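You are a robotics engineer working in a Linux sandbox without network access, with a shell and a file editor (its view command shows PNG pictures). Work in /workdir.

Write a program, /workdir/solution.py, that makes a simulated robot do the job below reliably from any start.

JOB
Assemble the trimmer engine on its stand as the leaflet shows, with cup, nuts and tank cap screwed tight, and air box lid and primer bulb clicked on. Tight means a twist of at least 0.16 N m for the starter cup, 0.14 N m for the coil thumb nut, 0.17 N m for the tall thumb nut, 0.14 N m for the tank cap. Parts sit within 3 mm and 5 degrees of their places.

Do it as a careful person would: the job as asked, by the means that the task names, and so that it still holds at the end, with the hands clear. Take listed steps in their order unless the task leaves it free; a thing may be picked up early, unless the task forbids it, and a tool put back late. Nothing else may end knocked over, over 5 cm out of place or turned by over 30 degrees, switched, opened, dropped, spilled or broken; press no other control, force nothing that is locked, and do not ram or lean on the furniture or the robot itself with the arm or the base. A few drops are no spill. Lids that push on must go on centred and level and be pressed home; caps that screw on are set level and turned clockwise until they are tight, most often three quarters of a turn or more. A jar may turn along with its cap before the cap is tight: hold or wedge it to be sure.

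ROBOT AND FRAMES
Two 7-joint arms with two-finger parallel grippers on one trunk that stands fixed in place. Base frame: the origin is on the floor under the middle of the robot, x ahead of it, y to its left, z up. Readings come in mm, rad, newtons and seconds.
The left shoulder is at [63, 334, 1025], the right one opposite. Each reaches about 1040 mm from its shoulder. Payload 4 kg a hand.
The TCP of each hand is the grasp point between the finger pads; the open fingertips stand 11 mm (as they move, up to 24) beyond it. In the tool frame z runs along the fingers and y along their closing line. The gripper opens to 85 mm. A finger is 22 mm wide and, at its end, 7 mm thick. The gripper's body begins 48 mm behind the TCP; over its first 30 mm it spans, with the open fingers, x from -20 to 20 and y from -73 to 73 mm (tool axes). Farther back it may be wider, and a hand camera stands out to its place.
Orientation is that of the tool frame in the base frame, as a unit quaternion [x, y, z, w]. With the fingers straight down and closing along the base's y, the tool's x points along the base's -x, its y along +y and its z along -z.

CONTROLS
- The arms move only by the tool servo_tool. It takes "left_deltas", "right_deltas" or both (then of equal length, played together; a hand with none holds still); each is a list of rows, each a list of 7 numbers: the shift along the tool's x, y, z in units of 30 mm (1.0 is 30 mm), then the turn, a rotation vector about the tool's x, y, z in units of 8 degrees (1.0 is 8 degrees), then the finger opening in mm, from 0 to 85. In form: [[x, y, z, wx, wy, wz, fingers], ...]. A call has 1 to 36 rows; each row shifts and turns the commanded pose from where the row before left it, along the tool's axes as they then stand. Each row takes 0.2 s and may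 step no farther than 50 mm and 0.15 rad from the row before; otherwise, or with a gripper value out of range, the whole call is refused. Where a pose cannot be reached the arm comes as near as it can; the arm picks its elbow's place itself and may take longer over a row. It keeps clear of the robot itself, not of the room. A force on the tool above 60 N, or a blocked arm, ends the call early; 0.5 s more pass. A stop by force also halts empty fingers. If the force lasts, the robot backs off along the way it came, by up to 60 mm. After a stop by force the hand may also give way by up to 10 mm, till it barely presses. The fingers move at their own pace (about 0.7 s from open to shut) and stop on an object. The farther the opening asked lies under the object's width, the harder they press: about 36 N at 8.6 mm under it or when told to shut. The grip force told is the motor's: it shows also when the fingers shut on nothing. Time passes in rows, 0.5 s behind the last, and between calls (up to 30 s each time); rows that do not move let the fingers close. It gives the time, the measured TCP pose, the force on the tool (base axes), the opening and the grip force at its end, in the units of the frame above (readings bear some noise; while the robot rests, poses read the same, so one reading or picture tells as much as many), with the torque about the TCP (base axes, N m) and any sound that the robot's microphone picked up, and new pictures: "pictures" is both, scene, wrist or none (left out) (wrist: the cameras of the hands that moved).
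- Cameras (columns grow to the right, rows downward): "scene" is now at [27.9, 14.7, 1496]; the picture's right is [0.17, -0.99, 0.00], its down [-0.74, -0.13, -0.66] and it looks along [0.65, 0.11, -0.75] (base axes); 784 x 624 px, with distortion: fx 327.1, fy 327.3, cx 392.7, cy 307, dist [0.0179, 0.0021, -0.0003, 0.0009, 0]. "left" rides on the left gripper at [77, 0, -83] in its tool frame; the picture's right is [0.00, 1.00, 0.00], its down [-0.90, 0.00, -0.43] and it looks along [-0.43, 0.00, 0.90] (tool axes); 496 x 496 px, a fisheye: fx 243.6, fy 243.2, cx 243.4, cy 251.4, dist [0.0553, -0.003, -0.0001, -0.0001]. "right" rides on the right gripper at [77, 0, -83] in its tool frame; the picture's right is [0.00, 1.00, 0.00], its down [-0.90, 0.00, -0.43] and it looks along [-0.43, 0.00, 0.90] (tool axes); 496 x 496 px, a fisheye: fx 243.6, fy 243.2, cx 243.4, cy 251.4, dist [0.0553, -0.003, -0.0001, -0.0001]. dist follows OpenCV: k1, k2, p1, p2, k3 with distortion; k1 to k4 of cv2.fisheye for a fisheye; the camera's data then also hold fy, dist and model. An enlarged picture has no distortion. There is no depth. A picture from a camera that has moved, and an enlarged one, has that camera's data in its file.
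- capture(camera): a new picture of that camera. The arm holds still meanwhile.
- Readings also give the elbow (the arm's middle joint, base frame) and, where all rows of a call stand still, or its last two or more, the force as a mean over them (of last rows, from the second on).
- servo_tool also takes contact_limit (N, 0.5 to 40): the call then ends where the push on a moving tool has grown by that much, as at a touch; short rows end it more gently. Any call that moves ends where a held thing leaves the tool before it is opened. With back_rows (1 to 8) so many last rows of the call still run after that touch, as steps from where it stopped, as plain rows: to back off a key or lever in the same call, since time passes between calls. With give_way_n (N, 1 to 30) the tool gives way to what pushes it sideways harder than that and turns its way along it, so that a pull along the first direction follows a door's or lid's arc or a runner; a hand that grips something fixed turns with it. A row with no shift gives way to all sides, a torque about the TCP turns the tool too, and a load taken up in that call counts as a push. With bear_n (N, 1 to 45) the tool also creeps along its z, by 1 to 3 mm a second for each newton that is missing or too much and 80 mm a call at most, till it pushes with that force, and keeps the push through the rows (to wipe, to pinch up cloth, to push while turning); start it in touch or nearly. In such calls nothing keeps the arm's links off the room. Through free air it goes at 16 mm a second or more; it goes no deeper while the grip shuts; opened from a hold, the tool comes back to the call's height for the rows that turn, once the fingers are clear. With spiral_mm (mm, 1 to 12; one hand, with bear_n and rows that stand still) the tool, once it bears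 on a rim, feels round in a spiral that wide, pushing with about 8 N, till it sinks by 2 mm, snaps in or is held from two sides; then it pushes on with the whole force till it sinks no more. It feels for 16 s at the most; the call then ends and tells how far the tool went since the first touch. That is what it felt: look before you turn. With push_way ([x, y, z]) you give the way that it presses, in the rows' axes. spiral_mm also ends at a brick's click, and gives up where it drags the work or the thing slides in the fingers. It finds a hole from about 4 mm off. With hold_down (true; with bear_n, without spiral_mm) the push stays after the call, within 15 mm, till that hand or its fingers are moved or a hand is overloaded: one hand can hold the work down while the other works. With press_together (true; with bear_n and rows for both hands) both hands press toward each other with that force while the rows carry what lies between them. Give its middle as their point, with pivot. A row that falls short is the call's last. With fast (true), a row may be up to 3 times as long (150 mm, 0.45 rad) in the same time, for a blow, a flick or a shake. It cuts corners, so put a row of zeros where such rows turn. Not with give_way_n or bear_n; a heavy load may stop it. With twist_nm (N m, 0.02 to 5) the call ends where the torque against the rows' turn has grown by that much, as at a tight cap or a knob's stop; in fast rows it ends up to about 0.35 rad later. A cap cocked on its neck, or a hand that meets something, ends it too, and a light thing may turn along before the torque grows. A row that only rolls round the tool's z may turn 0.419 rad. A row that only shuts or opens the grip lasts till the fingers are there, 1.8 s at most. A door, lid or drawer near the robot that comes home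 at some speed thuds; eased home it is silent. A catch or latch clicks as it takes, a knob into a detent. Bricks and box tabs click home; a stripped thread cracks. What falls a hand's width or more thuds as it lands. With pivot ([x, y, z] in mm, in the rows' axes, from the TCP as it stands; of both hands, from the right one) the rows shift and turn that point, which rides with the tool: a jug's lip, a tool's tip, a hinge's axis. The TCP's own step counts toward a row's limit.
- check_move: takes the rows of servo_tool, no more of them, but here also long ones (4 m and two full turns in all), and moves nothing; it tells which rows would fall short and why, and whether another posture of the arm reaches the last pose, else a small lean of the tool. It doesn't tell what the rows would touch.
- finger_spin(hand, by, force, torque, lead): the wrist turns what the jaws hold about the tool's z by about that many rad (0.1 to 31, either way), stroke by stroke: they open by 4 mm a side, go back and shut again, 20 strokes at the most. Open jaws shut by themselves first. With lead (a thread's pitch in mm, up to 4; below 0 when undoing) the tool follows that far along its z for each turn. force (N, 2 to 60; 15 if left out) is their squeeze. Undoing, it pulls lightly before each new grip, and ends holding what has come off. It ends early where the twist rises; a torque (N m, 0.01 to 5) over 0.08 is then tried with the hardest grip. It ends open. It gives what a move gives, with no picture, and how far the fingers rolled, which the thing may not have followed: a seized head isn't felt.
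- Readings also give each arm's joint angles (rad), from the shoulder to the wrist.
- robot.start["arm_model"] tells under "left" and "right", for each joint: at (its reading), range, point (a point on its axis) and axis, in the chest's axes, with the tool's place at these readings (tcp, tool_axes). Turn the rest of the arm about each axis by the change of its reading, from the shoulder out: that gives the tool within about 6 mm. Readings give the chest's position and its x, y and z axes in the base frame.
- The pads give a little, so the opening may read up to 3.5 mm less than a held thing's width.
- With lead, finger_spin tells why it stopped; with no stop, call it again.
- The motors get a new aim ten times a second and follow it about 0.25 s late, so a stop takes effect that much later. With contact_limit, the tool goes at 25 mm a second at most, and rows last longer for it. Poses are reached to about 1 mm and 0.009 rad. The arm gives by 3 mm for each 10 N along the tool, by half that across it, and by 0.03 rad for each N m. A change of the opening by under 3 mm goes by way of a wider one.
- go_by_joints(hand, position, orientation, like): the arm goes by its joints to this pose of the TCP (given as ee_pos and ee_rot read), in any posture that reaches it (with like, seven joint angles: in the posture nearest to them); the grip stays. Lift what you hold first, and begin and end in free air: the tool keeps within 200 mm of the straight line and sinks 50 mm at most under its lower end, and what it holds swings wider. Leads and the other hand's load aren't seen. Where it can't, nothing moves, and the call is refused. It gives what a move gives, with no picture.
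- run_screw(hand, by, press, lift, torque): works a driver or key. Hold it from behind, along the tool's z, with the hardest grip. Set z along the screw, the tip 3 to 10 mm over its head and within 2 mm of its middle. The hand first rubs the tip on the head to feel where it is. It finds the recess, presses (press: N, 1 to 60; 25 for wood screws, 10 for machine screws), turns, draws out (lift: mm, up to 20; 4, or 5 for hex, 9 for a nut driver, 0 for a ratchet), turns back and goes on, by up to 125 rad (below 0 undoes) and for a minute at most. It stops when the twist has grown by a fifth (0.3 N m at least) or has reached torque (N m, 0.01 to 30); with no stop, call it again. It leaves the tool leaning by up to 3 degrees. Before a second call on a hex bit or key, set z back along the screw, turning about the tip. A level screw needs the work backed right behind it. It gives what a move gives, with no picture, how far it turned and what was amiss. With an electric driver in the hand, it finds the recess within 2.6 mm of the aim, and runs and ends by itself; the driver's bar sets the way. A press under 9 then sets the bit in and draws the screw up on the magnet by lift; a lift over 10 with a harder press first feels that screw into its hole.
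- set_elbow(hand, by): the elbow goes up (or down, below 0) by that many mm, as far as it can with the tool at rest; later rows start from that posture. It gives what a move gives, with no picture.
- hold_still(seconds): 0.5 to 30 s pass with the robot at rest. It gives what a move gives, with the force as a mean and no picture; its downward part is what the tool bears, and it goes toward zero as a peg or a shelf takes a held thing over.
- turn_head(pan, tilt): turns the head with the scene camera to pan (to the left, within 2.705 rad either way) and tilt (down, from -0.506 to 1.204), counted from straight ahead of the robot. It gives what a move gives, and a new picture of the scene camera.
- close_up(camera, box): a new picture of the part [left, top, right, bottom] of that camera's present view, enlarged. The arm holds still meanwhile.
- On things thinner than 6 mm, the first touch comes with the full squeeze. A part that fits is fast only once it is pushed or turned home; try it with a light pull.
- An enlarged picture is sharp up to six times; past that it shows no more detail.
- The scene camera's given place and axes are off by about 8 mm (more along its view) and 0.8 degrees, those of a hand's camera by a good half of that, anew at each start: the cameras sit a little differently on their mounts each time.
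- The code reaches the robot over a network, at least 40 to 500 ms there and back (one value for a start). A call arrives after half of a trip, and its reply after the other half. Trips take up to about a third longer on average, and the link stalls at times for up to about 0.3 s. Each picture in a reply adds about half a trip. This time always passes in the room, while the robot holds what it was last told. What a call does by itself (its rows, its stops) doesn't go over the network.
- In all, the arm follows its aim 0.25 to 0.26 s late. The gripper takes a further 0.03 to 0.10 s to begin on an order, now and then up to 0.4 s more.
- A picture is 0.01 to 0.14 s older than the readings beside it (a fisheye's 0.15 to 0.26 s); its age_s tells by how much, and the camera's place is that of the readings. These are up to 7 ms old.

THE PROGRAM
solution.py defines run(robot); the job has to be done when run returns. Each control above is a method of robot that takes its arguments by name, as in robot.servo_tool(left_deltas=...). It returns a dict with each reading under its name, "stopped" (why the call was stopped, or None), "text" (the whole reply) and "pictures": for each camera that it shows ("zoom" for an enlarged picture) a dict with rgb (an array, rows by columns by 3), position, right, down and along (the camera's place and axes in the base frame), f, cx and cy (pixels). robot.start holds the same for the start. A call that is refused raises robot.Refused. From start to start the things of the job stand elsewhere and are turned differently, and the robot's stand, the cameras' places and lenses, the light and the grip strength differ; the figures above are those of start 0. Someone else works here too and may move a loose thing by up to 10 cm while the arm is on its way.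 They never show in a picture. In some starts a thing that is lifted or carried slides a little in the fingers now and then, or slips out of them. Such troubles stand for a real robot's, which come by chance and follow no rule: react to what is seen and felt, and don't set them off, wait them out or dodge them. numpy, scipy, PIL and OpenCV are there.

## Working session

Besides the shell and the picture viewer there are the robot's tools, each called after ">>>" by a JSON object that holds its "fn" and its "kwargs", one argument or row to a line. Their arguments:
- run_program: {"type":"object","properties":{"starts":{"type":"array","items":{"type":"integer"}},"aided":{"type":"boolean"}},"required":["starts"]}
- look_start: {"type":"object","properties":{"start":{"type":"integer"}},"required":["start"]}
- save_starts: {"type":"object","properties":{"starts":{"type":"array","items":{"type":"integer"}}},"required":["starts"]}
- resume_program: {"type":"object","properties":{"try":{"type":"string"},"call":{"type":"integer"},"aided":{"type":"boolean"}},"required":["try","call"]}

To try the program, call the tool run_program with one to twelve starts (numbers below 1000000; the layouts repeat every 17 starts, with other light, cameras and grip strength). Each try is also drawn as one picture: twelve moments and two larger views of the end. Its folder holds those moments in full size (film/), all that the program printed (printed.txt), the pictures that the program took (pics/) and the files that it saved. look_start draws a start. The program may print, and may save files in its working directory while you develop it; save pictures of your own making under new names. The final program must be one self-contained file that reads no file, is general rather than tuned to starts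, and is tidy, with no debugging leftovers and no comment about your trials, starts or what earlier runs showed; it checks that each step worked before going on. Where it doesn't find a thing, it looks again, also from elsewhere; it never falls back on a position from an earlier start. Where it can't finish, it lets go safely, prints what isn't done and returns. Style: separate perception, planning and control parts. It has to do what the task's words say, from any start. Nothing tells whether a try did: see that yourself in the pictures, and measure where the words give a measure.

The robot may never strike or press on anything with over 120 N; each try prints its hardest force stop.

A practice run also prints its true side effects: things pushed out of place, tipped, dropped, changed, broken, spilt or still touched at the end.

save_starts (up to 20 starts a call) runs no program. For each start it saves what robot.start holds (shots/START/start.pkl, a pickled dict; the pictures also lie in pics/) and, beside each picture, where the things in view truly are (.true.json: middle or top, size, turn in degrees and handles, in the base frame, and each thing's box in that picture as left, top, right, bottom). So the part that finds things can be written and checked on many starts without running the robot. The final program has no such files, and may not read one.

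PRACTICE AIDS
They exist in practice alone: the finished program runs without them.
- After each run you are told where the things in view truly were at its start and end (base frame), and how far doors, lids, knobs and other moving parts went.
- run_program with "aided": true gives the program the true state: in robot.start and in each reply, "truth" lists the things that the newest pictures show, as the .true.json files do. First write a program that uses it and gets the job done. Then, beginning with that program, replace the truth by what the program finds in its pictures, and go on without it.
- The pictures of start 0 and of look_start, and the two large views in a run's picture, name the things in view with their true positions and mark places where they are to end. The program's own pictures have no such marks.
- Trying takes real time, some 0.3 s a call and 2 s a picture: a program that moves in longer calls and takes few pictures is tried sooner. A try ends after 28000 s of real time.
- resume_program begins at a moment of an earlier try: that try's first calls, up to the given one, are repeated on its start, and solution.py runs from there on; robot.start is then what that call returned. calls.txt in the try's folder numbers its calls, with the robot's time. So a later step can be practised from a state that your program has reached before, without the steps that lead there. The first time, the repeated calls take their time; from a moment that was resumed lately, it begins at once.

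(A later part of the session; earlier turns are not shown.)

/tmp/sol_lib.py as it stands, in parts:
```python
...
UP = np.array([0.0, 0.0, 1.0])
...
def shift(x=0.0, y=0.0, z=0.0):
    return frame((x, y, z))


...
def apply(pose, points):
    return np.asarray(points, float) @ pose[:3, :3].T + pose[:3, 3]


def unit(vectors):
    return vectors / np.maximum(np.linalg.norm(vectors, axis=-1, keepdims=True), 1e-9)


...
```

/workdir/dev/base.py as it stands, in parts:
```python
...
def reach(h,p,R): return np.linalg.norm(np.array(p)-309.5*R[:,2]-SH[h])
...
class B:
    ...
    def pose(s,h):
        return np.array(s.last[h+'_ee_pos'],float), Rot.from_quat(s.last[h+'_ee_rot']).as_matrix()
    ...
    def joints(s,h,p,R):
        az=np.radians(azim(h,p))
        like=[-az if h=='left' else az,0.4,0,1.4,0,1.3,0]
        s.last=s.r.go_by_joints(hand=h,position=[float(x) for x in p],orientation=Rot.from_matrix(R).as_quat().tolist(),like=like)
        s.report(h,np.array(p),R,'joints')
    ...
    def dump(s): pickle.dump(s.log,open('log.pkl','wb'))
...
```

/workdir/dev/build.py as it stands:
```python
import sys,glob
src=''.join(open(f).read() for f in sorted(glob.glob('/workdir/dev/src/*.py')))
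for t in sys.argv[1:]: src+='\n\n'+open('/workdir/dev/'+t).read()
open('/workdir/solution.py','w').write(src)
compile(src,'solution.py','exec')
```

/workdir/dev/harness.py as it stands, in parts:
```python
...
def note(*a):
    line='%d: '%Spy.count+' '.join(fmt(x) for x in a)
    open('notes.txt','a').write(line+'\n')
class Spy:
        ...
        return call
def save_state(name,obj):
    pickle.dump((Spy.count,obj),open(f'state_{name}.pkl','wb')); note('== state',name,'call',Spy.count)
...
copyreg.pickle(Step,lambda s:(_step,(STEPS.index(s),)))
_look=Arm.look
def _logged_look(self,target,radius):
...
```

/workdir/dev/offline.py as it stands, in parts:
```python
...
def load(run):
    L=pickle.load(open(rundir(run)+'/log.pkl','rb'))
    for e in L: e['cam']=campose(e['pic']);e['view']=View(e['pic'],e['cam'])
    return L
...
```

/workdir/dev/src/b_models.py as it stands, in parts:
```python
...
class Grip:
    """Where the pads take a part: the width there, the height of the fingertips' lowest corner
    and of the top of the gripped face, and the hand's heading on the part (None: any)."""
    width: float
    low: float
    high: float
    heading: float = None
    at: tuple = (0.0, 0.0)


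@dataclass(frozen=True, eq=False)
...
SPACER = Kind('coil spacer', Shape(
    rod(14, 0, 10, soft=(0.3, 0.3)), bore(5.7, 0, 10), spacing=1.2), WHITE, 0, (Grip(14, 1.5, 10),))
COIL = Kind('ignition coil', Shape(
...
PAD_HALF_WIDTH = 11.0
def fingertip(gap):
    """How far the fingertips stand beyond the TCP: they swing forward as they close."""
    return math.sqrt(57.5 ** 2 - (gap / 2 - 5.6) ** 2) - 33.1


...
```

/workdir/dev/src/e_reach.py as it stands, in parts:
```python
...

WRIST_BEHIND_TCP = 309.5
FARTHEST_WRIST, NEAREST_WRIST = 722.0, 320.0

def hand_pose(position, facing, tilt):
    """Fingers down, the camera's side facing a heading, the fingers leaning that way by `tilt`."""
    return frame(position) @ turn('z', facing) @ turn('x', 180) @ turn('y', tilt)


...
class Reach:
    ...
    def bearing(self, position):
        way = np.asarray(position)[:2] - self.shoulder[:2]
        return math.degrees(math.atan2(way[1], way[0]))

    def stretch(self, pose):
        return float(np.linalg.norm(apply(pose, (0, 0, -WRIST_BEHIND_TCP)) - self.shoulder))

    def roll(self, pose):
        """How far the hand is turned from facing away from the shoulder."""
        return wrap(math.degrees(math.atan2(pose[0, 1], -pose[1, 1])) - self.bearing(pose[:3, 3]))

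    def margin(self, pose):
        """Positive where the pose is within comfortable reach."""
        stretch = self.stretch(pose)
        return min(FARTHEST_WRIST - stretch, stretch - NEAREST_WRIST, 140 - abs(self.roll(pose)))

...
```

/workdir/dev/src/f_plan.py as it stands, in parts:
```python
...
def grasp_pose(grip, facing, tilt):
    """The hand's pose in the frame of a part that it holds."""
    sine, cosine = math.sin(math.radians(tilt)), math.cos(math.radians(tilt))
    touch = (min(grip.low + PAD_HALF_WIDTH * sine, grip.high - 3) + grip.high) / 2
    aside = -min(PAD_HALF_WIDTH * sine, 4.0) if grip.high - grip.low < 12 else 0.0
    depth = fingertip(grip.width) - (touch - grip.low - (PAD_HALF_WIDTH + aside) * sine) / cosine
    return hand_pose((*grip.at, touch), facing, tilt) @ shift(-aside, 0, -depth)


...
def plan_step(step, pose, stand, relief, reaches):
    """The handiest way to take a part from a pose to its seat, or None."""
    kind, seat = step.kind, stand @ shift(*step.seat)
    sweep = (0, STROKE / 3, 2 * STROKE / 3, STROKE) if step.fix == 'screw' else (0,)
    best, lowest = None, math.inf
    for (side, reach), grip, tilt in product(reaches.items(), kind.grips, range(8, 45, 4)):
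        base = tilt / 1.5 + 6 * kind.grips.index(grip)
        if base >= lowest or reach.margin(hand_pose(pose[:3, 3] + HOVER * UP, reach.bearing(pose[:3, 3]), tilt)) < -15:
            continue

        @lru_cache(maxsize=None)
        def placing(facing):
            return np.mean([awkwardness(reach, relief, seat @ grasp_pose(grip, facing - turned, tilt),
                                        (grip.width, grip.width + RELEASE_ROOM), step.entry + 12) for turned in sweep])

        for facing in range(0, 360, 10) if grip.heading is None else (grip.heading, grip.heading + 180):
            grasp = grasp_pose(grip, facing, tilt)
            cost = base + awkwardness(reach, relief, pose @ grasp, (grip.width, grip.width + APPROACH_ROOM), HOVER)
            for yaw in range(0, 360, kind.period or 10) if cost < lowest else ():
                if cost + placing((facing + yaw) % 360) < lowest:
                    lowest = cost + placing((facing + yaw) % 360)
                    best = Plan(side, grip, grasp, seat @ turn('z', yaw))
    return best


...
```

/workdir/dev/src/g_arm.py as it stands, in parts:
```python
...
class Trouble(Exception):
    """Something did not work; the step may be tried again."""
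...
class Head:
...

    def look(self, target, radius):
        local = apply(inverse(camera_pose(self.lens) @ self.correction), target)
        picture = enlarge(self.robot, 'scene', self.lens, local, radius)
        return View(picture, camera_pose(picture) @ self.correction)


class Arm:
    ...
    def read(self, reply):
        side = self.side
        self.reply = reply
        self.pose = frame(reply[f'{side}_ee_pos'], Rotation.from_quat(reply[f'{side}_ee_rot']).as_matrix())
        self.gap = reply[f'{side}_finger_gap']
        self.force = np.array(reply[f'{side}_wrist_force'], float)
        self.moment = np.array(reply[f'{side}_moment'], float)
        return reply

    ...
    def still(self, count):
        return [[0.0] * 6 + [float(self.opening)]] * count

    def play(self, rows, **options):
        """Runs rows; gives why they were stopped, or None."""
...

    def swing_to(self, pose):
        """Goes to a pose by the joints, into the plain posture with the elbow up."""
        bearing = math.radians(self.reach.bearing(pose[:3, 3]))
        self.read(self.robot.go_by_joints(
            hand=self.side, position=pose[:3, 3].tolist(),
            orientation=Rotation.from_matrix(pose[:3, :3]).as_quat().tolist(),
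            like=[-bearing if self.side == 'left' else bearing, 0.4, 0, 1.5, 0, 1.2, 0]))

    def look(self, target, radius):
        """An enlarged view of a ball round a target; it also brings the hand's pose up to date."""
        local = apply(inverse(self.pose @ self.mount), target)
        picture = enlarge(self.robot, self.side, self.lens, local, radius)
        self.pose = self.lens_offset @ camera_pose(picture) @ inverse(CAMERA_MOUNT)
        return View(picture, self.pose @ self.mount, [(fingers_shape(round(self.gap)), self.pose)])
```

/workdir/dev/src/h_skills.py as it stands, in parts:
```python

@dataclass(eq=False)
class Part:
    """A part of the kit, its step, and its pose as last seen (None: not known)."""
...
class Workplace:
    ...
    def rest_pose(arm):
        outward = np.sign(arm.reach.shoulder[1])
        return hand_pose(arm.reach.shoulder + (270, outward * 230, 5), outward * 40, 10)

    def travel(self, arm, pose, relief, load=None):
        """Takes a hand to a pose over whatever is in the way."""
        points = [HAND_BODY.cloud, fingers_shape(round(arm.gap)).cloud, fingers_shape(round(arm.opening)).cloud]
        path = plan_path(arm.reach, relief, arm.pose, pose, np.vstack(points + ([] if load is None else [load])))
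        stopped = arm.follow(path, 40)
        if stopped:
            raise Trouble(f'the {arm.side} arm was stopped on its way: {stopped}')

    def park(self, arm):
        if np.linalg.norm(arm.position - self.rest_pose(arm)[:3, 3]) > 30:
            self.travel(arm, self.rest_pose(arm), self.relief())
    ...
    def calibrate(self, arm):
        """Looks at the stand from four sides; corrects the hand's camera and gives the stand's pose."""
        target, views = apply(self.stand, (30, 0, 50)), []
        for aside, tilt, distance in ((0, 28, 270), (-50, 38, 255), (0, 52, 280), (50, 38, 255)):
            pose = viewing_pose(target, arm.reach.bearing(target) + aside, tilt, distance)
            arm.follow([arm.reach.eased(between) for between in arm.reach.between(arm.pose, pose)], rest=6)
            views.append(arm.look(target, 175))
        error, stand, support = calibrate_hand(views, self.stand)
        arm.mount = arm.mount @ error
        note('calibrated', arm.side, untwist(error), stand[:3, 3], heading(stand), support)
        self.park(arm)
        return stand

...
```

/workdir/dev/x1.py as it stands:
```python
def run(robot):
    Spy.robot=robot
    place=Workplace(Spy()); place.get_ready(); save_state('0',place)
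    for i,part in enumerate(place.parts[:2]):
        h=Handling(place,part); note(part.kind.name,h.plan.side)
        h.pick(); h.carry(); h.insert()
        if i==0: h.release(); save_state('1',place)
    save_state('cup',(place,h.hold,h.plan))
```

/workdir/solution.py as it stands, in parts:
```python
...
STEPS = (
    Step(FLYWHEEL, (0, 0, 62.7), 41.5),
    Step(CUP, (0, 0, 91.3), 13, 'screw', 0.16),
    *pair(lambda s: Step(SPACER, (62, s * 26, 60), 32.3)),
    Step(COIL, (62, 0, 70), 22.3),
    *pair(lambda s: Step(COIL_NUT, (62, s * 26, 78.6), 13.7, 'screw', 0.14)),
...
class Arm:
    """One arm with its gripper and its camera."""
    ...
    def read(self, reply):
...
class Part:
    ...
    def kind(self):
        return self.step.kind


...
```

>>> {"fn": "run_program", "kwargs": {
  "starts": [0]
}}

```text
start 0: the program crashed; ended at 82 s after 26 calls; force stops 0; side effects: none; picture: runs/013_start0/film.png
truly, at the start (base frame, mm): finned flywheel middle [601.0, 340.0, 754.0], turned -71.0 degrees; coil spacer middle [579.0, 146.0, 745.0], turned -87.0 degrees; coil spacer middle [609.0, -23.0, 745.0], turned -116.0 degrees; ignition coil middle [540.0, -74.0, 749.0], turned -75.0 degrees; fan cover middle [770.0, 343.0, 771.0], turned -95.0 degrees; pull starter middle [782.0, -135.0, 756.0], turned -82.0 degrees; pleated filter middle [660.0, -91.0, 749.0], turned -95.0 degrees; tank mount middle [623.0, 445.0, 749.0], turned -109.0 degrees; tank mount middle [641.0, 565.0, 749.0], turned -112.0 degrees; fuel tank middle [753.0, 500.0, 773.0], turned -98.0 degrees; starter cup middle [540.0, 243.0, 748.0], turned -104.0 degrees; coil thumb nut middle [516.0, 136.0, 751.0], turned -110.0 degrees; coil thumb nut middle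 [517.0, 67.0, 751.0], turned -129.0 degrees; tall thumb nut middle [706.0, -309.0, 752.0], turned -94.0 degrees; tall thumb nut middle [891.0, -301.0, 752.0], turned -60.0 degrees; air box lid middle [629.0, -199.0, 750.0], turned -75.0 degrees
truly, at the end (base frame, mm): finned flywheel middle [601.0, 340.0, 754.0], turned -71.0 degrees; coil spacer middle [579.0, 146.0, 745.0], turned -87.0 degrees; coil spacer middle [609.0, -23.0, 745.0], turned -116.0 degrees; ignition coil middle [540.0, -74.0, 749.0], turned -75.0 degrees; fan cover middle [770.0, 343.0, 771.0], turned -95.0 degrees; pull starter middle [782.0, -135.0, 756.0], turned -82.0 degrees; pleated filter middle [660.0, -91.0, 749.0], turned -95.0 degrees; tank mount middle [623.0, 445.0, 749.0], turned -109.0 degrees; tank mount middle [641.0, 565.0, 749.0], turned -112.0 degrees; fuel tank middle [753.0, 500.0, 773.0], turned -98.0 degrees; starter cup middle [540.0, 243.0, 748.0], turned -104.0 degrees; coil thumb nut middle [516.0, 136.0, 751.0], turned -110.0 degrees; coil thumb nut middle [517.0, 67.0, 751.0], turned -129.0 degrees; tall thumb nut middle [706.0, -309.0, 752.0], turned -94.0 degrees; tall thumb nut middle [891.0, -301.0, 752.0], turned -60.0 degrees; air box lid middle [629.0, -199.0, 750.0], turned -75.0 degrees
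Traceback (most recent call last):
  File "solution.py", line 1286, in run
    place=Workplace(Spy()); place.get_ready(); save_state('0',place)
                                               ~~~~~~~~~~^^^^^^^^^^^
  File "solution.py", line 1264, in save_state
    pickle.dump((Spy.count,obj),open(f'state_{name}.pkl','wb')); note('== state',name,'call',Spy.count)
    ~~~~~~~~~~~^^^^^^^^^^^^^^^^^^^^^^^^^^^^^^^^^^^^^^^^^^^^^^^^
_pickle.PicklingError: Can't pickle <class '<run_path>.Workplace'>: import of module '<run_path>' failed
```

```bash
cd /workdir/dev; python3 - <<'E'
s=open('harness.py').read()
a=s.index('def save_state'); b=s.index('_look=Arm.look')
s=s[:a]+'''def _ids():
    g=globals(); d={id(v):k for k,v in g.items() if (isinstance(v,type) and v.__module__==Spy.__module__) or isinstance(v,(Kind,Shape))}
    d.update({id(s):'STEPS[%d]'%i for i,s in enumerate(STEPS)}); d.update({id(s.kind.shape):'STEPS[%d].kind.shape'%i for i,s in enumerate(STEPS)}); return d
def save_state(name,obj):
    ids=_ids()
    class P(pickle.Pickler):
        def persistent_id(self,o): return 'Spy()' if isinstance(o,Spy) else None
        def reducer_override(self,o):
            if id(o) in ids: return (eval,('__import__("builtins")._G.get(%r) or eval(%r,__import__("builtins")._G)'%(ids[id(o)],ids[id(o)]),))
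            return NotImplemented
    with open(f'state_{name}.pkl','wb') as f: P(f).dump((Spy.count,obj))
    note('== state',name,'call',Spy.count)
def load_state(run,name):
    import glob,builtins
    builtins._G=globals()
    d=glob.glob(f'/workdir/runs/{run}')[0]
    class U(pickle.Unpickler):
        def persistent_load(self,p): return Spy()
    Spy.count,obj=U(open(f'{d}/state_{name}.pkl','rb')).load(); return obj
'''+s[b:]
open('harness.py','w').write(s)
E
cat ../runs/013_start0/notes.txt; python3 build.py harness.py x1.py; mkdir -p /workdir/runs/tmp; cd /workdir/runs/tmp; python3 -c "
import runpy
g=runpy.run_path('/workdir/solution.py')
g=g['run'].__globals__
p=g['Part'](g['STEPS'][3]); g['save_state']('x',(p,g['Spy']()))
print(g['load_state']('tmp','x')[0].step.seat)
"; rm -r /workdir/runs/tmp
```

```text
13: calibrated left [-3.2 3.6 4.9 -0.14 0.01 -0.05] [694.5 100.0 740.3] 0.20 0.88
22: calibrated right [2.4 -1.1 2.0 -0.08 -0.04 -0.15] [694.4 99.8 739.0] 0.29 0.87
(62, -26, 60)
```

>>> {"fn": "run_program", "kwargs": {
  "starts": [0]
}}

```text
start 0: the program ran to its end; ended at 142 s after 53 calls; force stops 0; side effects: en cup is still touched; picture: runs/014_start0/film.png
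truly, at the start (base frame, mm): finned flywheel middle [601.0, 340.0, 754.0], turned -71.0 degrees; coil spacer middle [579.0, 146.0, 745.0], turned -87.0 degrees; coil spacer middle [609.0, -23.0, 745.0], turned -116.0 degrees; ignition coil middle [540.0, -74.0, 749.0], turned -75.0 degrees; fan cover middle [770.0, 343.0, 771.0], turned -95.0 degrees; pull starter middle [782.0, -135.0, 756.0], turned -82.0 degrees; pleated filter middle [660.0, -91.0, 749.0], turned -95.0 degrees; tank mount middle [623.0, 445.0, 749.0], turned -109.0 degrees; tank mount middle [641.0, 565.0, 749.0], turned -112.0 degrees; fuel tank middle [753.0, 500.0, 773.0], turned -98.0 degrees; starter cup middle [540.0, 243.0, 748.0], turned -104.0 degrees; coil thumb nut middle [516.0, 136.0, 751.0], turned -110.0 degrees; coil thumb nut middle [517.0, 67.0, 751.0], turned -129.0 degrees; tall thumb nut middle [706.0, -309.0, 752.0], turned -94.0 degrees; tall thumb nut middle [891.0, -301.0, 752.0], turned -60.0 degrees; air box lid middle [629.0, -199.0, 750.0], turned -75.0 degrees
truly, at the end (base frame, mm): finned flywheel middle [695.0, 100.0, 817.0], turned -103.0 degrees; coil spacer middle [579.0, 146.0, 745.0], turned -87.0 degrees; coil spacer middle [609.0, -23.0, 745.0], turned -116.0 degrees; ignition coil middle [540.0, -74.0, 749.0], turned -75.0 degrees; fan cover middle [770.0, 343.0, 771.0], turned -95.0 degrees; pull starter middle [782.0, -135.0, 756.0], turned -82.0 degrees; pleated filter middle [660.0, -91.0, 749.0], turned -95.0 degrees; tank mount middle [623.0, 445.0, 749.0], turned -109.0 degrees; tank mount middle [641.0, 565.0, 749.0], turned -112.0 degrees; fuel tank middle [753.0, 500.0, 773.0], turned -98.0 degrees; starter cup middle [687.0, 110.0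, 851.0], turned -75.0 degrees; coil thumb nut middle [516.0, 136.0, 751.0], turned -110.0 degrees; coil thumb nut middle [517.0, 67.0, 751.0], turned -129.0 degrees; tall thumb nut middle [706.0, -309.0, 752.0], turned -94.0 degrees; tall thumb nut middle [891.0, -301.0, 752.0], turned -60.0 degrees; air box lid middle [629.0, -199.0, 750.0], turned -75.0 degrees
```

```bash
cd /workdir/runs/014_start0; cat notes.txt; sed -n '/^#3[1-9] /,/^#42 /p' calls.log | cut -c1-400 | grep -v "right_\|elbow\|chest\|head pan\|joint\|^$" | head -90
```

```text
13: calibrated left [-3.1 3.6 5.5 -0.15 -0.01 -0.08] [694.4 100.0 739.7] 0.24 0.88
22: calibrated right [2.5 -1.3 1.7 -0.10 -0.02 -0.07] [694.5 100.0 739.3] 0.20 0.88
26: == state 0 call 26
26: flywheel left
28: seen [0.28 0.82] 0.00 0.77
30: down None [-0.42 0.60 0.05]
32: gripped 33.20 [0.20 0.50 0.00] [1.3 -0.19 -0.34 -0.06 0.05 -0.14] 0.81
34: hold [0.37 0.11 -0.65 0.02 -0.34 0.00] 0.95 33.20
37: aimed None at [-0.13 0.02 44.6 -0.24 -0.19 -0.11] F [-0.30 -0.20 -2.4] M [0.00 0.04 -0.02] 33.20
38: lowered None at [-0.24 -0.41 0.33 -0.21 -0.30 -0.11] F [2.3 -0.50 -0.10] M [0.02 -0.04 -0.01] 32.90
41: released [0.00 -0.66 1.3 0.12 0.31 0.00] 0.94
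41: == state 1 call 41
41: starter cup left
43: seen [0.96 0.69] 0.00 0.91
45: down None [0.28 -0.20 0.06]
47: gripped 35.90 [-0.90 0.20 0.20] [-0.56 -0.24 -0.14 -0.06 0.25 -0.17] 0.98
49: hold [0.46 0.02 -0.56 0.02 1.3 -0.00] 0.91 35.90
52: aimed None at [-2.0 12.5 24.1 -0.04 0.10 -1.6] F [0.40 -0.10 -0.80] M [-0.01 0.02 -0.02] 35.90
53: lowered stopped in row 7 (left hand): the force on the tool changed  at [-1.8 12.6 11.8 -0.12 -0.12 -1.6] F [-0.60 1.3 0.90] M [0.01 -0.01 0.02] 35.90
53: == state cup call 53
#31 servo_tool {'left_deltas': '3 rows'}
time_s: 100.6
left_ee_pos: [598.3, 340.8, 783.5]
left_ee_rot: [0.997, 0.001, 0.071, 0.0]
left_wrist_force: [0.2, 0.5, 0.0]
left_mean force: [0.02, 0.06, 0.12]
left_moment: [-0.07, 0.03, 0.03]
left_finger_gap: 33.2
left_gripper_force: 35.3
#32 close_up {'camera': 'left', 'box': [142, 179, 358, 395]}
1.94 times; it has an f, cx and cy of its own
#33 servo_tool {'left_deltas': '17 rows'}
time_s: 106.0
left_ee_pos: [691.8, 101.2, 899.8]
left_ee_rot: [0.964, -0.256, 0.068, 0.02]
left_wrist_force: [0.3, -1.0, -1.2]
left_mean force: [-0.03, 0.18, -3.11]
left_moment: [0.05, 0.0, 0.01]
left_finger_gap: 33.2
left_gripper_force: 35.1
#34 close_up {'camera': 'left', 'box': [141, 177, 357, 394]}
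1.94 times; it has an f, cx and cy of its own
#35 servo_tool {'left_deltas': '4 rows'}
time_s: 108.5
left_ee_pos: [693.1, 102.0, 890.6]
left_ee_rot: [0.964, -0.256, 0.069, 0.02]
left_wrist_force: [1.0, 0.2, -3.0]
left_mean force: [0.03, -0.11, -2.85]
left_moment: [-0.02, 0.01, 0.01]
left_finger_gap: 33.2
left_gripper_force: 35.4
#36 servo_tool {'left_deltas': '4 rows'}
time_s: 110.2
left_ee_pos: [692.3, 100.7, 890.9]
left_ee_rot: [0.964, -0.256, 0.069, 0.02]
left_wrist_force: [-0.3, 0.1, -2.8]
left_mean force: [0.18, 0.16, -2.76]
left_moment: [0.0, -0.01, 0.03]
left_finger_gap: 33.2
left_gripper_force: 35.3
#37 servo_tool {'left_deltas': '4 rows'}
time_s: 111.9
left_ee_pos: [692.2, 101.7, 890.7]
left_ee_rot: [0.964, -0.256, 0.069, 0.02]
left_wrist_force: [-0.3, -0.2, -2.4]
left_mean force: [0.38, 0.28, -2.8]
left_moment: [0.0, 0.04, -0.02]
left_finger_gap: 33.2
left_gripper_force: 35.2
#38 servo_tool {'left_deltas': '14 rows', 'contact_limit': 8}
time_s: 115.7
left_ee_pos: [691.8, 101.4, 846.4]
left_ee_rot: [0.964, -0.256, 0.07, 0.02]
left_wrist_force: [2.3, -0.5, -0.1]
left_mean force: [2.5, -0.41, -0.62]
left_moment: [0.02, -0.04, -0.01]
left_finger_gap: 32.9
left_gripper_force: 34.4
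#39 servo_tool {'left_deltas': '3 rows'}
time_s: 117.5
left_ee_pos: [691.1, 101.5, 844.8]
left_ee_rot: [0.964, -0.255, 0.067, 0.021]
left_wrist_force: [0.0, -0.9, -0.4]
left_mean force: [0.49, -0.17, 0.13]
left_moment: [-0.02, 0.01, 0.01]
left_finger_gap: 40.9
left_gripper_force: 0.0
#40 servo_tool {'left_deltas': '8 rows'}
time_s: 120.0
left_ee_pos: [690.9, 101.5, 890.1]
left_ee_rot: [0.964, -0.255, 0.067, 0.021]
left_wrist_force: [-0.3, 1.1, -1.3]
left_mean force: [-0.05, 0.13, 0.17]
left_moment: [0.01, 0.02, 0.0]
left_finger_gap: 40.9
left_gripper_force: 0.1
#41 close_up {'camera': 'left', 'box': [161, 171, 331, 342]}
2.69 times; it has an f, cx and cy of its own
#42 servo_tool {'left_deltas': '14 rows'}
```

```bash
cd /workdir/runs/014_start0; sed -n '/^#48 /,$p' calls.log | cut -c1-400 | grep -v "right_\|chest\|head pan\|^$\|gripper_f\|finger_gap\|wrist_force\|moment"; sed -n '/^#38 /,/^#39 /p' calls.log | tail -14
```

```text
#48 servo_tool {'left_deltas': '15 rows'}
time_s: 135.4
left_ee_pos: [682.6, 110.7, 884.5]
left_ee_rot: [0.985, 0.159, 0.07, -0.013]
left_joint angles: [3.061, -1.26, 1.667, 1.021, 1.393, 1.611, -1.25]
left_elbow: [456.0, 347.9, 1158.1]
left hand out of reach, approached as far as the arm can: row 10 (row 10: joint 1 at its end (1 is at the shoulder); short by 16.0 mm and 0.035 rad)
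left joints allow a turn about the tool's z of: [4.189, -1.745]
#49 close_up {'camera': 'left', 'box': [185, 231, 314, 360]}
3.55 times; it has an f, cx and cy of its own
#50 servo_tool {'left_deltas': '5 rows'}
time_s: 137.2
left_ee_pos: [683.3, 110.3, 883.7]
left_ee_rot: [0.985, 0.159, 0.07, -0.012]
left_joint angles: [3.061, -1.274, 1.642, 1.019, 1.415, 1.625, -1.251]
left_elbow: [462.8, 350.9, 1155.0]
left hand out of reach, approached as far as the arm can: row 1 (row 1: joint 1 at its end (1 is at the shoulder); short by 9.0 mm and 0.017 rad)
left joints allow a turn about the tool's z of: [4.189, -1.745]
#51 servo_tool {'left_deltas': '5 rows'}
time_s: 138.3
left_ee_pos: [684.5, 110.5, 884.1]
left_ee_rot: [0.984, 0.163, 0.07, -0.012]
left_joint angles: [3.063, -1.272, 1.644, 1.012, 1.415, 1.625, -1.255]
left_elbow: [459.1, 348.2, 1152.9]
left hand out of reach, approached as far as the arm can: row 1 (row 1: joint 1 at its end (1 is at the shoulder); short by 8.0 mm and 0.017 rad)
left joints allow a turn about the tool's z of: [4.189, -1.745]
#52 servo_tool {'left_deltas': '5 rows'}
time_s: 139.5
left_ee_pos: [684.5, 109.5, 882.5]
left_ee_rot: [0.984, 0.163, 0.07, -0.012]
left_joint angles: [3.065, -1.276, 1.646, 1.012, 1.415, 1.623, -1.257]
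left_elbow: [461.1, 347.6, 1152.5]
left hand out of reach, approached as far as the arm can: row 1 (row 1: joint 1 at its end (1 is at the shoulder); short by 8.0 mm and 0.017 rad)
left joints allow a turn about the tool's z of: [4.189, -1.745]
#53 servo_tool {'left_deltas': '9 rows', 'contact_limit': 8}
time_s: 141.8
left_ee_pos: [684.5, 109.6, 870.2]
left_ee_rot: [0.984, 0.163, 0.072, -0.012]
left_joint angles: [3.058, -1.29, 1.655, 1.038, 1.426, 1.599, -1.272]
left_elbow: [462.0, 353.4, 1147.9]
left joints allow a turn about the tool's z of: [4.189, -1.745]
stopped in row 7 (left hand): the force on the tool changed by as much as was asked; the commanded pose now lies on the row's line, as far along as the tool got
right_ee_pos: [331.8, -560.8, 1029.1]
right_ee_rot: [0.936, -0.341, 0.084, 0.029]
right_wrist_force: [0.4, -0.2, 0.4]
right_mean force: [0.05, -0.24, 0.23]
right_moment: [0.01, -0.01, 0.0]
right_finger_gap: 85.3
right_gripper_force: 0.0
right_joint angles: [0.609, 0.51, 1.909, 1.943, 2.527, -1.276, -2.381]
right_elbow: [242.6, -220.6, 1385.5]
left joints allow a turn about the tool's z of: [3.316, -2.793]
chest position: [0.1, -0.2, 1024.7]
chest axes: [[1.0, 0.0, -0.0001], [0.0, 1.0, 0.0], [0.0001, 0.0, 1.0]]
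head pan, tilt: [0.054, 0.817]
#39 servo_tool {'left_deltas': '3 rows'}
```

```bash
cd /workdir/runs/014_start0; python3 - <<'E'
import re,pickle
st=pickle.load(open('/workdir/shots/0/start.pkl','rb')); print(st['arm_model'])
for blk in open('calls.log').read().split('\n#'):
    h=blk.split('\n')[0]
    for s in ('left','right'):
        if s+'_deltas' in h or ("'hand': '%s'"%s) in h:
            g=lambda k:re.search(s+'_'+k+r': (.*)',blk).group(1)
            print(h.split()[0],s[0],g('ee_pos'),g('joint angles'),g('elbow'))
E
```

```text
{'left': {'at': [0.60458, 0.39828, 1.2706, 1.49889, -0.38013, 1.52158, -2.47994], 'range': [[-3.05433, 3.05433], [-2.19911, 2.19911], [-3.05433, 3.05433], [0.03491, 2.53073], [-3.05433, 3.05433], [-2.04204, 2.04204], [-3.05433, 3.05433]], 'point': [[60.0, 330.0, -128.4], [63.1, 334.4, 0.0], [133.8, 293.3, 193.9], [204.5, 242.2, 385.5], [372.3, 365.3, 373.1], [455.9, 430.2, 368.0], [456.2, 430.1, 200.5]], 'axis': [[0.0, 0.0, -1.0], [0.5684, 0.8228, 0.0], [0.3191, -0.2204, 0.9217], [-0.5563, 0.7438, 0.3705], [0.7882, 0.6135, -0.0482], [-0.6143, 0.7891, -0.0002], [0.0009, 0.0005, -1.0]], 'slides': [False, False, False, False, False, False, False], 'tcp': [456.3, 430.2, 58.5], 'tool_axes': [[-1.0, 0.0002, -0.0009], [0.0002, 1.0, 0.0005], [0.0009, 0.0005, -1.0]]}, 'right': {'at': [0.60615, 0.29322, -0.18937, 1.4481, 0.05515, 1.40534, 2.34485], 'range': [[-3.05433, 3.05433], [-2.19911, 2.19911], [-3.05433, 3.05433], [0.03491, 2.53073], [-3.05433, 3.05433], [-2.04204, 2.04204], [-3.05433, 3.05433]], 'point': [[60.0, -330.0, -128.4], [63.1, -334.4, 0.0], [116.7, -305.0, 201.4], [162.1, -265.9, 403.2], [301.3, -114.4, 369.2], [374.2, -39.6, 351.8], [374.1, -39.4, 184.3]], 'axis': [[0.0, 0.0, 1.0], [-0.5697, 0.8218, 0.0], [-0.2375, -0.1646, -0.9573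], [-0.7076, 0.7045, 0.0544], [-0.6895, -0.7053, 0.1646], [-0.7151, 0.6991, 0.0], [-0.0001, -0.0001, 1.0]], 'slides': [False, False, False, False, False, False, False], 'tcp': [374.2, -39.4, 42.3], 'tool_axes': [[-1.0, 0.0, -0.0001], [0.0, 1.0, 0.0001], [0.0001, 0.0001, -1.0]]}}
#1 l [330.2, 559.9, 1029.9] [-0.808, 0.019, -0.103, 1.913, 0.005, 1.037, 0.003] [62.0, 337.3, 1445.1]
2 r [329.8, -559.9, 1029.5] [-0.85, 0.019, -0.143, 1.913, 0.003, 1.035, 0.005] [62.4, -336.9, 1446.5]
6 l [657.6, 110.1, 943.1] [0.054, 0.614, -0.48, 1.55, 0.536, 0.59, -0.421] [297.6, 321.4, 1370.0]
8 l [692.9, 173.0, 910.1] [-0.545, 1.126, -1.196, 1.3, 0.539, 0.857, 0.841] [379.2, 535.2, 1211.4]
10 l [599.8, 132.0, 907.0] [0.209, 0.539, -0.187, 2.22, -0.147, -0.529, 0.197] [273.1, 289.2, 1387.8]
12 l [645.5, 42.6, 912.4] [1.316, 1.161, 1.389, 1.354, -0.733, 0.946, -0.682] [168.6, -43.1, 1188.9]
14 l [329.7, 560.0, 1029.9] [1.201, 0.033, 2.004, 1.944, -0.059, 1.037, 0.129] [80.9, 317.4, 1445.0]
15 r [665.3, 51.7, 942.4] [0.255, 0.819, -0.621, 1.225, 0.663, 0.778, -0.419] [356.6, -261.6, 1314.9]
17 r [636.7, 114.8, 912.1] [0.871, 0.967, -0.08, 0.958, 0.785, 1.103, -1.546] [284.6, -69.3, 1265.2]
19 r [611.0, 16.3, 905.5] [0.265, 0.679, -0.429, 1.972, 2.66, 0.45, -2.519] [317.7, -265.2, 1354.6]
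21 r [710.7, -2.1, 912.6] [0.122, 0.981, -0.246, 0.948, 2.663, -1.023, -1.735] [406.5, -294.8, 1257.3]
23 r [331.7, -560.8, 1029.1] [0.609, 0.51, 1.909, 1.943, 2.527, -1.276, -2.381] [242.6, -220.6, 1385.5]
27 l [600.3, 337.9, 821.2] [2.585, -0.871, 2.286, 1.663, 0.871, 0.862, -0.639] [340.7, 486.5, 1301.1]
29 l [598.7, 342.1, 795.0] [2.592, -0.908, 2.321, 1.684, 0.918, 0.81, -0.67] [348.5, 489.3, 1287.7]
30 l [598.1, 340.9, 783.1] [2.602, -0.925, 2.339, 1.693, 0.941, 0.787, -0.689] [354.2, 487.5, 1281.3]
31 l [598.3, 340.8, 783.5] [2.602, -0.923, 2.337, 1.693, 0.941, 0.787, -0.689] [354.2, 487.5, 1281.3]
33 l [691.8, 101.2, 899.8] [3.047, -1.133, 1.923, 0.983, 1.052, 1.408, -0.286] [434.9, 352.4, 1206.9]
35 l [693.1, 102.0, 890.6] [3.042, -1.143, 1.929, 0.995, 1.059, 1.391, -0.291] [440.2, 355.0, 1203.4]
36 l [692.3, 100.7, 890.9] [3.042, -1.143, 1.929, 0.998, 1.059, 1.389, -0.295] [439.1, 352.8, 1205.2]
37 l [692.2, 101.7, 890.7] [3.04, -1.141, 1.927, 1.0, 1.059, 1.389, -0.295] [439.1, 352.8, 1205.2]
38 l [691.8, 101.4, 846.4] [3.026, -1.192, 1.951, 1.065, 1.1, 1.309, -0.333] [445.6, 362.4, 1186.3]
39 l [691.1, 101.5, 844.8] [3.03, -1.197, 1.951, 1.056, 1.094, 1.316, -0.328] [449.5, 362.8, 1184.6]
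40 l [690.9, 101.5, 890.1] [3.04, -1.147, 1.922, 0.997, 1.061, 1.396, -0.295] [441.3, 355.7, 1205.1]
42 l [537.6, 244.1, 806.3] [2.611, -0.965, 2.018, 1.88, 1.178, 0.946, -0.951] [363.5, 493.3, 1269.1]
44 l [538.2, 243.2, 783.9] [2.634, -1.004, 2.058, 1.881, 1.222, 0.92, -0.988] [371.9, 486.8, 1258.5]
45 l [537.9, 243.0, 767.0] [2.646, -1.026, 2.091, 1.897, 1.278, 0.887, -1.031] [382.6, 486.4, 1248.0]
46 l [538.0, 243.1, 767.1] [2.646, -1.026, 2.091, 1.897, 1.276, 0.887, -1.031] [379.8, 484.6, 1249.1]
48 l [682.6, 110.7, 884.5] [3.061, -1.26, 1.667, 1.021, 1.393, 1.611, -1.25] [456.0, 347.9, 1158.1]
50 l [683.3, 110.3, 883.7] [3.061, -1.274, 1.642, 1.019, 1.415, 1.625, -1.251] [462.8, 350.9, 1155.0]
51 l [684.5, 110.5, 884.1] [3.063, -1.272, 1.644, 1.012, 1.415, 1.625, -1.255] [459.1, 348.2, 1152.9]
52 l [684.5, 109.5, 882.5] [3.065, -1.276, 1.646, 1.012, 1.415, 1.623, -1.257] [461.1, 347.6, 1152.5]
53 l [684.5, 109.6, 870.2] [3.058, -1.29, 1.655, 1.038, 1.426, 1.599, -1.272] [462.0, 353.4, 1147.9]
```

```bash
cd /workdir/dev; python3 - <<'E'
s=open('src/e_reach.py').read()
s=s.replace("WRIST_BEHIND_TCP = 309.5\n","UPPER_ARM, FOREARM, WRIST_BEHIND_TCP = 420.8, 314.4, 309.5\n")
s=s.replace('''    def stretch(self, pose):
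        return float(np.linalg.norm(apply(pose, (0, 0, -WRIST_BEHIND_TCP)) - self.shoulder))
''','''    def to_wrist(self, pose):
        return pose[:3, 3] - WRIST_BEHIND_TCP * pose[:3, 2] - self.shoulder

    def stretch(self, pose):
        return float(np.linalg.norm(self.to_wrist(pose)))

    def bends(self, pose):
        """The angles of shoulder, elbow and wrist in the arm's upright plane, with the elbow up."""
        way = self.to_wrist(pose)
        outward, stretch = math.hypot(*way[:2]), np.clip(self.stretch(pose), 150, UPPER_ARM + FOREARM - 1)
        raised = math.acos((UPPER_ARM ** 2 + stretch ** 2 - FOREARM ** 2) / (2 * UPPER_ARM * stretch))
        shoulder = math.atan2(outward, way[2]) - raised
        elbow = math.acos((stretch ** 2 - UPPER_ARM ** 2 - FOREARM ** 2) / (2 * UPPER_ARM * FOREARM))
        hand = math.pi - math.atan2(pose[:2, 2] @ way[:2] / outward, -pose[2, 2])
        return np.degrees([shoulder, elbow, hand - shoulder - elbow])

    def swivel(self, pose, elbow):
        """How far an elbow is swung out of the arm's upright plane."""
        way = self.to_wrist(pose)
        aside = unit(np.cross(UP, way))
        return math.degrees(math.atan2(*np.array([aside, np.cross(unit(way), aside)]) @ (elbow - self.shoulder)))
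''')
s=s.replace("""140 - abs(self.roll(pose)))""","""140 - abs(self.roll(pose)),
                   2.5 * (self.bends(pose)[2] + 2))""")
open('src/e_reach.py','w').write(s)

s=open('src/g_arm.py').read()
a=s.index("    def swing_to"); b=s.index("    def look(self, target, radius):\n        \"\"\"An enlarged view")
s=s[:a]+'''    def swing_to(self, pose):
        """Goes to a pose by the joints, into the plain posture with the elbow up."""
        sign = -1 if self.side == 'left' else 1
        shoulder, elbow, wrist = self.reach.bends(pose)
        like = (sign * self.reach.bearing(pose[:3, 3]), shoulder, 0, elbow, 0, wrist, sign * self.reach.roll(pose))
        self.read(self.robot.go_by_joints(
            hand=self.side, position=pose[:3, 3].tolist(),
            orientation=Rotation.from_matrix(pose[:3, :3]).as_quat().tolist(), like=np.radians(like).tolist()))

    @property
    def contorted(self):
        """Whether the shoulder or the wrist has flipped toward its stops."""
        return self.joints[1] < 0 or np.abs(self.joints[[0, 2, 4]]).max() > 2.0

    def raise_elbow(self):
        if abs(self.reach.swivel(self.pose, np.array(self.reply[f'{self.side}_elbow']))) > 20:
            self.read(self.robot.set_elbow(hand=self.side, by=300))

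'''+s[b:]
s=s.replace("""        self.force = np.array(reply[f'{side}_wrist_force'], float)""","""        self.joints = np.array(reply[f'{side}_joint angles'], float)
        self.force = np.array(reply.get(f'{side}_mean force', reply[f'{side}_wrist_force']), float)""")
open('src/g_arm.py','w').write(s)

s=open('src/h_skills.py').read()
s=s.replace("arm.reach.shoulder + (270, outward * 230, 5)","arm.reach.shoulder + (370, outward * 290, -65)")
s=s.replace("""            raise Trouble(f'the {arm.side} arm was stopped on its way: {stopped}')
""","""            raise Trouble(f'the {arm.side} arm was stopped on its way: {stopped}')
        note('travelled', arm.position - pose[:3, 3], arm.joints, arm.reach.swivel(arm.pose, np.array(arm.reply[f'{arm.side}_elbow'])))
        arm.raise_elbow()
""")
s=s.replace("((0, 28, 270), (-50, 38, 255), (0, 52, 280), (50, 38, 255))","((0, 24, 270), (-55, 44, 255), (0, 30, 215), (55, 44, 255))")
s=s.replace("""rest=6)
            views.append""","""rest=4)
            arm.raise_elbow()
            arm.play(arm.still(2))
            note('view', arm.position - pose[:3, 3], arm.joints, np.radians(arm.reach.bends(arm.pose)))
            views.append""")
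open('src/h_skills.py','w').write(s)

s=open('src/b_models.py').read()
s=s.replace("""and the hand's heading on the part (None: any).\"\"\"""","""the hand's heading on the part (None: any), the point
    between the pads, and how far that lies off their middle toward the camera's side.\"\"\"""")
s=s.replace("    at: tuple = (0.0, 0.0)\n","    at: tuple = (0.0, 0.0)\n    aside: float = 0.0\n")
s=s.replace("(Grip(14, 1.5, 10),))","(Grip(14, 1.5, 10, aside=-2), Grip(14, 1.5, 10, aside=5)))")
open('src/b_models.py','w').write(s)
s=open('src/f_plan.py').read()
a=s.index("    touch = (min("); b=s.index("@dataclass\nclass Plan")
s=s[:a]+'''    tip = grip.low + (PAD_HALF_WIDTH + grip.aside) * sine
    touch = (tip + grip.high) / 2
    return hand_pose((*grip.at, touch), facing, tilt) @ shift(-grip.aside, 0, (touch - tip) / cosine - fingertip(grip.width))


'''+s[b:]
s=s.replace("""        base = tilt / 1.5 + 6 * kind.grips.index(grip)
        if base >= lowest or""","""        base = tilt / 1.5 + 6 * kind.grips.index(grip)
        touching = grip.high - grip.low - (PAD_HALF_WIDTH + grip.aside) * math.sin(math.radians(tilt))
        if base >= lowest or touching < 3 or""")
open('src/f_plan.py','w').write(s)
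E
python3 tplan.py 0 1 2 4 7 9 12 13 15| sed 's/ m6\/6//g' | cut -c1-420; python3 build.py harness.py x1.py
```

```text
2620 1229
0 5s flyw l0 t8 r-1/9 | cup l0 t8 r0/50 | spac l0 t8 r0/6 m6/4 | spac l0 t20 r33/10 m6/4 | coil l0 t12 r55/18 m6/1 | nut l0 t12 r3/46 | nut l0 t12 r0/40 | bulb r0 t8 r3/13 | filt r0 t16 r-27/-24 | lid r0 t16 r1/-24 m6/4 | moun l0 t8 r-1/-1 m6/2 | moun l0 t8 r-1/0 m6/2 | tank l1 t8 r-1/29 | cap l0 t8 r2/49 m6/4 | cove l0 t8 r-16/9 | star r0 t20 r13/-14 | nut r0 t32 r-2/42 | nut r0 t12 r-1/40
1 4s flyw l0 t8 r0/9 | cup l0 t8 r3/50 | spac l0 t8 r3/6 m6/4 | spac l0 t24 r13/10 m4/4 | coil l0 t12 r51/18 m6/1 | nut l0 t12 r2/46 | nut l0 t12 r3/40 | bulb r0 t8 r2/13 | filt l0 t20 r1/26 | lid r0 t16 r5/-24 m6/4 | moun l0 t8 r-4/-1 m6/2 | moun l0 t8 r-1/0 m6/2 | tank l1 t8 r-23/0 | cap l0 t8 r1/49 m6/4 | cove l0 t8 r-7/9 | star r0 t20 r9/-14 | nut r0 t32 r28/42 | nut r0 t24 r0/40
2 4s flyw l0 t8 r0/9 | cup l0 t8 r2/50 | spac l0 t8 r0/6 m6/4 | spac l0 t24 r16/10 m6/4 | coil l0 t12 r34/18 m6/1 | nut l0 t12 r0/46 | nut l0 t12 r-2/40 | bulb r0 t8 r0/13 | filt r0 t16 r-43/-24 | lid r0 t16 r-30/-24 m6/4 | moun l0 t8 r0/-1 m6/2 | moun l0 t8 r-4/0 m6/2 | tank l1 t24 r-4/0 | cap l0 t8 r-3/49 m6/4 | cove l0 t8 r-1/0 | star r0 t24 r10/-14 | nut r0 t32 r-20/42 | nut r0 t12 r1/40
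4 4s flyw l0 t8 r0/9 | cup l0 t8 r3/50 | spac l0 t8 r1/6 m6/4 | spac l0 t24 r25/10 m2/4 | coil l0 t12 r35/18 m6/1 | nut l0 t12 r1/46 | nut l0 t12 r-1/40 | bulb r0 t8 r-1/13 | filt r0 t16 r-8/-24 | lid r0 t16 r-25/-24 m6/4 | moun l0 t8 r-3/-1 m6/2 | moun l0 t8 r0/0 m6/2 | tank l1 t20 r-7/39 | cap l0 t8 r0/49 m6/4 | cove l0 t8 r3/0 | star r0 t28 r13/-24 | nut r0 t32 r-4/42 | nut r0 t12 r3/40
7 4s flyw l0 t8 r-1/9 | cup l0 t8 r1/50 | spac l0 t8 r-3/6 m6/4 | spac l0 t28 r26/20 m2/4 | coil l0 t12 r62/18 m6/1 | nut l0 t12 r-4/46 | nut l0 t12 r1/40 | bulb r0 t8 r2/13 | filt r0 t16 r-42/-24 | lid r0 t16 r-13/-24 m6/4 | moun l0 t8 r3/-1 m6/2 | moun l0 t8 r4/0 m6/2 | tank l1 t32 r5/0 | cap l0 t8 r-2/49 m6/4 | cove l0 t8 r-15/9 | star r0 t28 r5/-24 | nut r0 t32 r-29/42 | nut r0 t12 r0/40
9 4s flyw l0 t8 r-2/9 | cup l0 t8 r0/50 | spac l0 t8 r4/6 m6/4 | spac l0 t12 r23/0 m6/4 | coil l0 t12 r61/18 m6/1 | nut l0 t12 r4/46 | nut l0 t20 r6/40 | bulb r0 t8 r1/13 | filt r0 t16 r-13/-24 | lid r0 t16 r-21/-24 m6/4 | moun l0 t8 r-3/-1 m6/2 | moun l0 t8 r-2/0 m6/2 | tank l1 t8 r-10/29 | cap l0 t8 r0/49 m6/4 | cove l0 t8 r-13/19 | star r0 t20 r6/-4 | nut r0 t32 r-29/42 | nut r0 t36 r0/40
12 4s flyw l0 t8 r1/9 | cup l0 t8 r3/50 | spac l0 t8 r-1/6 m6/4 | spac l0 t12 r2/0 m6/4 | coil l0 t12 r67/18 m6/1 | nut l0 t12 r-3/46 | nut l0 t12 r1/40 | bulb r0 t8 r1/13 | filt l0 t20 r-2/26 | lid r0 t16 r1/-24 m6/4 | moun l0 t8 r-3/-1 m6/2 | moun l0 t8 r0/0 m6/2 | tank l1 t20 r9/39 | cap l0 t8 r0/49 m6/4 | cove l0 t8 r-6/9 | star r0 t20 r4/-4 | nut r0 t32 r-10/42 | nut r0 t12 r-3/40
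13 4s flyw l0 t8 r-2/9 | cup l0 t8 r1/50 | spac l0 t16 r7/6 m6/4 | spac l0 t24 r10/10 m2/4 | coil l0 t12 r33/18 m6/1 | nut l0 t12 r-2/46 | nut l0 t12 r-2/40 | bulb r0 t8 r-1/13 | filt r0 t16 r4/-24 | lid r0 t16 r-42/-24 m6/4 | moun l0 t8 r1/-1 m6/2 | moun l0 t8 r0/0 m6/2 | tank l1 t8 r-20/29 | cap l0 t8 r3/49 m6/4 | cove l0 t8 r-13/9 | star r0 t24 r14/-34 | nut r0 t32 r0/42 | nut r0 t12 r0/40
15 4s flyw l0 t8 r-3/9 | cup l0 t8 r-1/50 | spac l0 t8 r4/6 m6/4 | spac l0 t24 r28/10 m2/4 | coil l0 t12 r37/18 m6/1 | nut l0 t12 r-1/46 | nut l0 t12 r-4/40 | bulb r0 t8 r4/13 | filt r0 t16 r-15/-24 | lid r0 t16 r-2/-24 m6/4 | moun l0 t8 r0/-1 m6/2 | moun l0 t8 r-4/0 m6/2 | tank l1 t24 r5/0 | cap l0 t8 r2/49 m6/4 | cove l0 t8 r0/9 | star r0 t20 r7/-14 | nut r0 t32 r-22/42 | nut r0 t12 r0/40
```

>>> {"fn": "run_program", "kwargs": {
  "starts": [0]
}}

```text
start 0: the program ran to its end; ended at 157 s after 61 calls; force stops 0; side effects: en cup is still touched; picture: runs/015_start0/film.png
truly, at the start (base frame, mm): finned flywheel middle [601.0, 340.0, 754.0], turned -71.0 degrees; coil spacer middle [579.0, 146.0, 745.0], turned -87.0 degrees; coil spacer middle [609.0, -23.0, 745.0], turned -116.0 degrees; ignition coil middle [540.0, -74.0, 749.0], turned -75.0 degrees; fan cover middle [770.0, 343.0, 771.0], turned -95.0 degrees; pull starter middle [782.0, -135.0, 756.0], turned -82.0 degrees; pleated filter middle [660.0, -91.0, 749.0], turned -95.0 degrees; tank mount middle [623.0, 445.0, 749.0], turned -109.0 degrees; tank mount middle [641.0, 565.0, 749.0], turned -112.0 degrees; fuel tank middle [753.0, 500.0, 773.0], turned -98.0 degrees; starter cup middle [540.0, 243.0, 748.0], turned -104.0 degrees; coil thumb nut middle [516.0, 136.0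, 751.0], turned -110.0 degrees; coil thumb nut middle [517.0, 67.0, 751.0], turned -129.0 degrees; tall thumb nut middle [706.0, -309.0, 752.0], turned -94.0 degrees; tall thumb nut middle [891.0, -301.0, 752.0], turned -60.0 degrees; air box lid middle [629.0, -199.0, 750.0], turned -75.0 degrees
truly, at the end (base frame, mm): finned flywheel middle [695.0, 100.0, 817.0], turned -82.0 degrees; coil spacer middle [579.0, 146.0, 745.0], turned -87.0 degrees; coil spacer middle [609.0, -23.0, 745.0], turned -116.0 degrees; ignition coil middle [540.0, -74.0, 749.0], turned -75.0 degrees; fan cover middle [770.0, 343.0, 771.0], turned -95.0 degrees; pull starter middle [782.0, -135.0, 756.0], turned -82.0 degrees; pleated filter middle [660.0, -91.0, 749.0], turned -95.0 degrees; tank mount middle [623.0, 445.0, 749.0], turned -109.0 degrees; tank mount middle [641.0, 565.0, 749.0], turned -112.0 degrees; fuel tank middle [753.0, 500.0, 773.0], turned -98.0 degrees; starter cup middle [695.0, 100.0, 844.0], turned -74.0 degrees; coil thumb nut middle [516.0, 136.0, 751.0], turned -110.0 degrees; coil thumb nut middle [517.0, 67.0, 751.0], turned -129.0 degrees; tall thumb nut middle [706.0, -309.0, 752.0], turned -94.0 degrees; tall thumb nut middle [891.0, -301.0, 752.0], turned -60.0 degrees; air box lid middle [629.0, -199.0, 750.0], turned -75.0 degrees
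```

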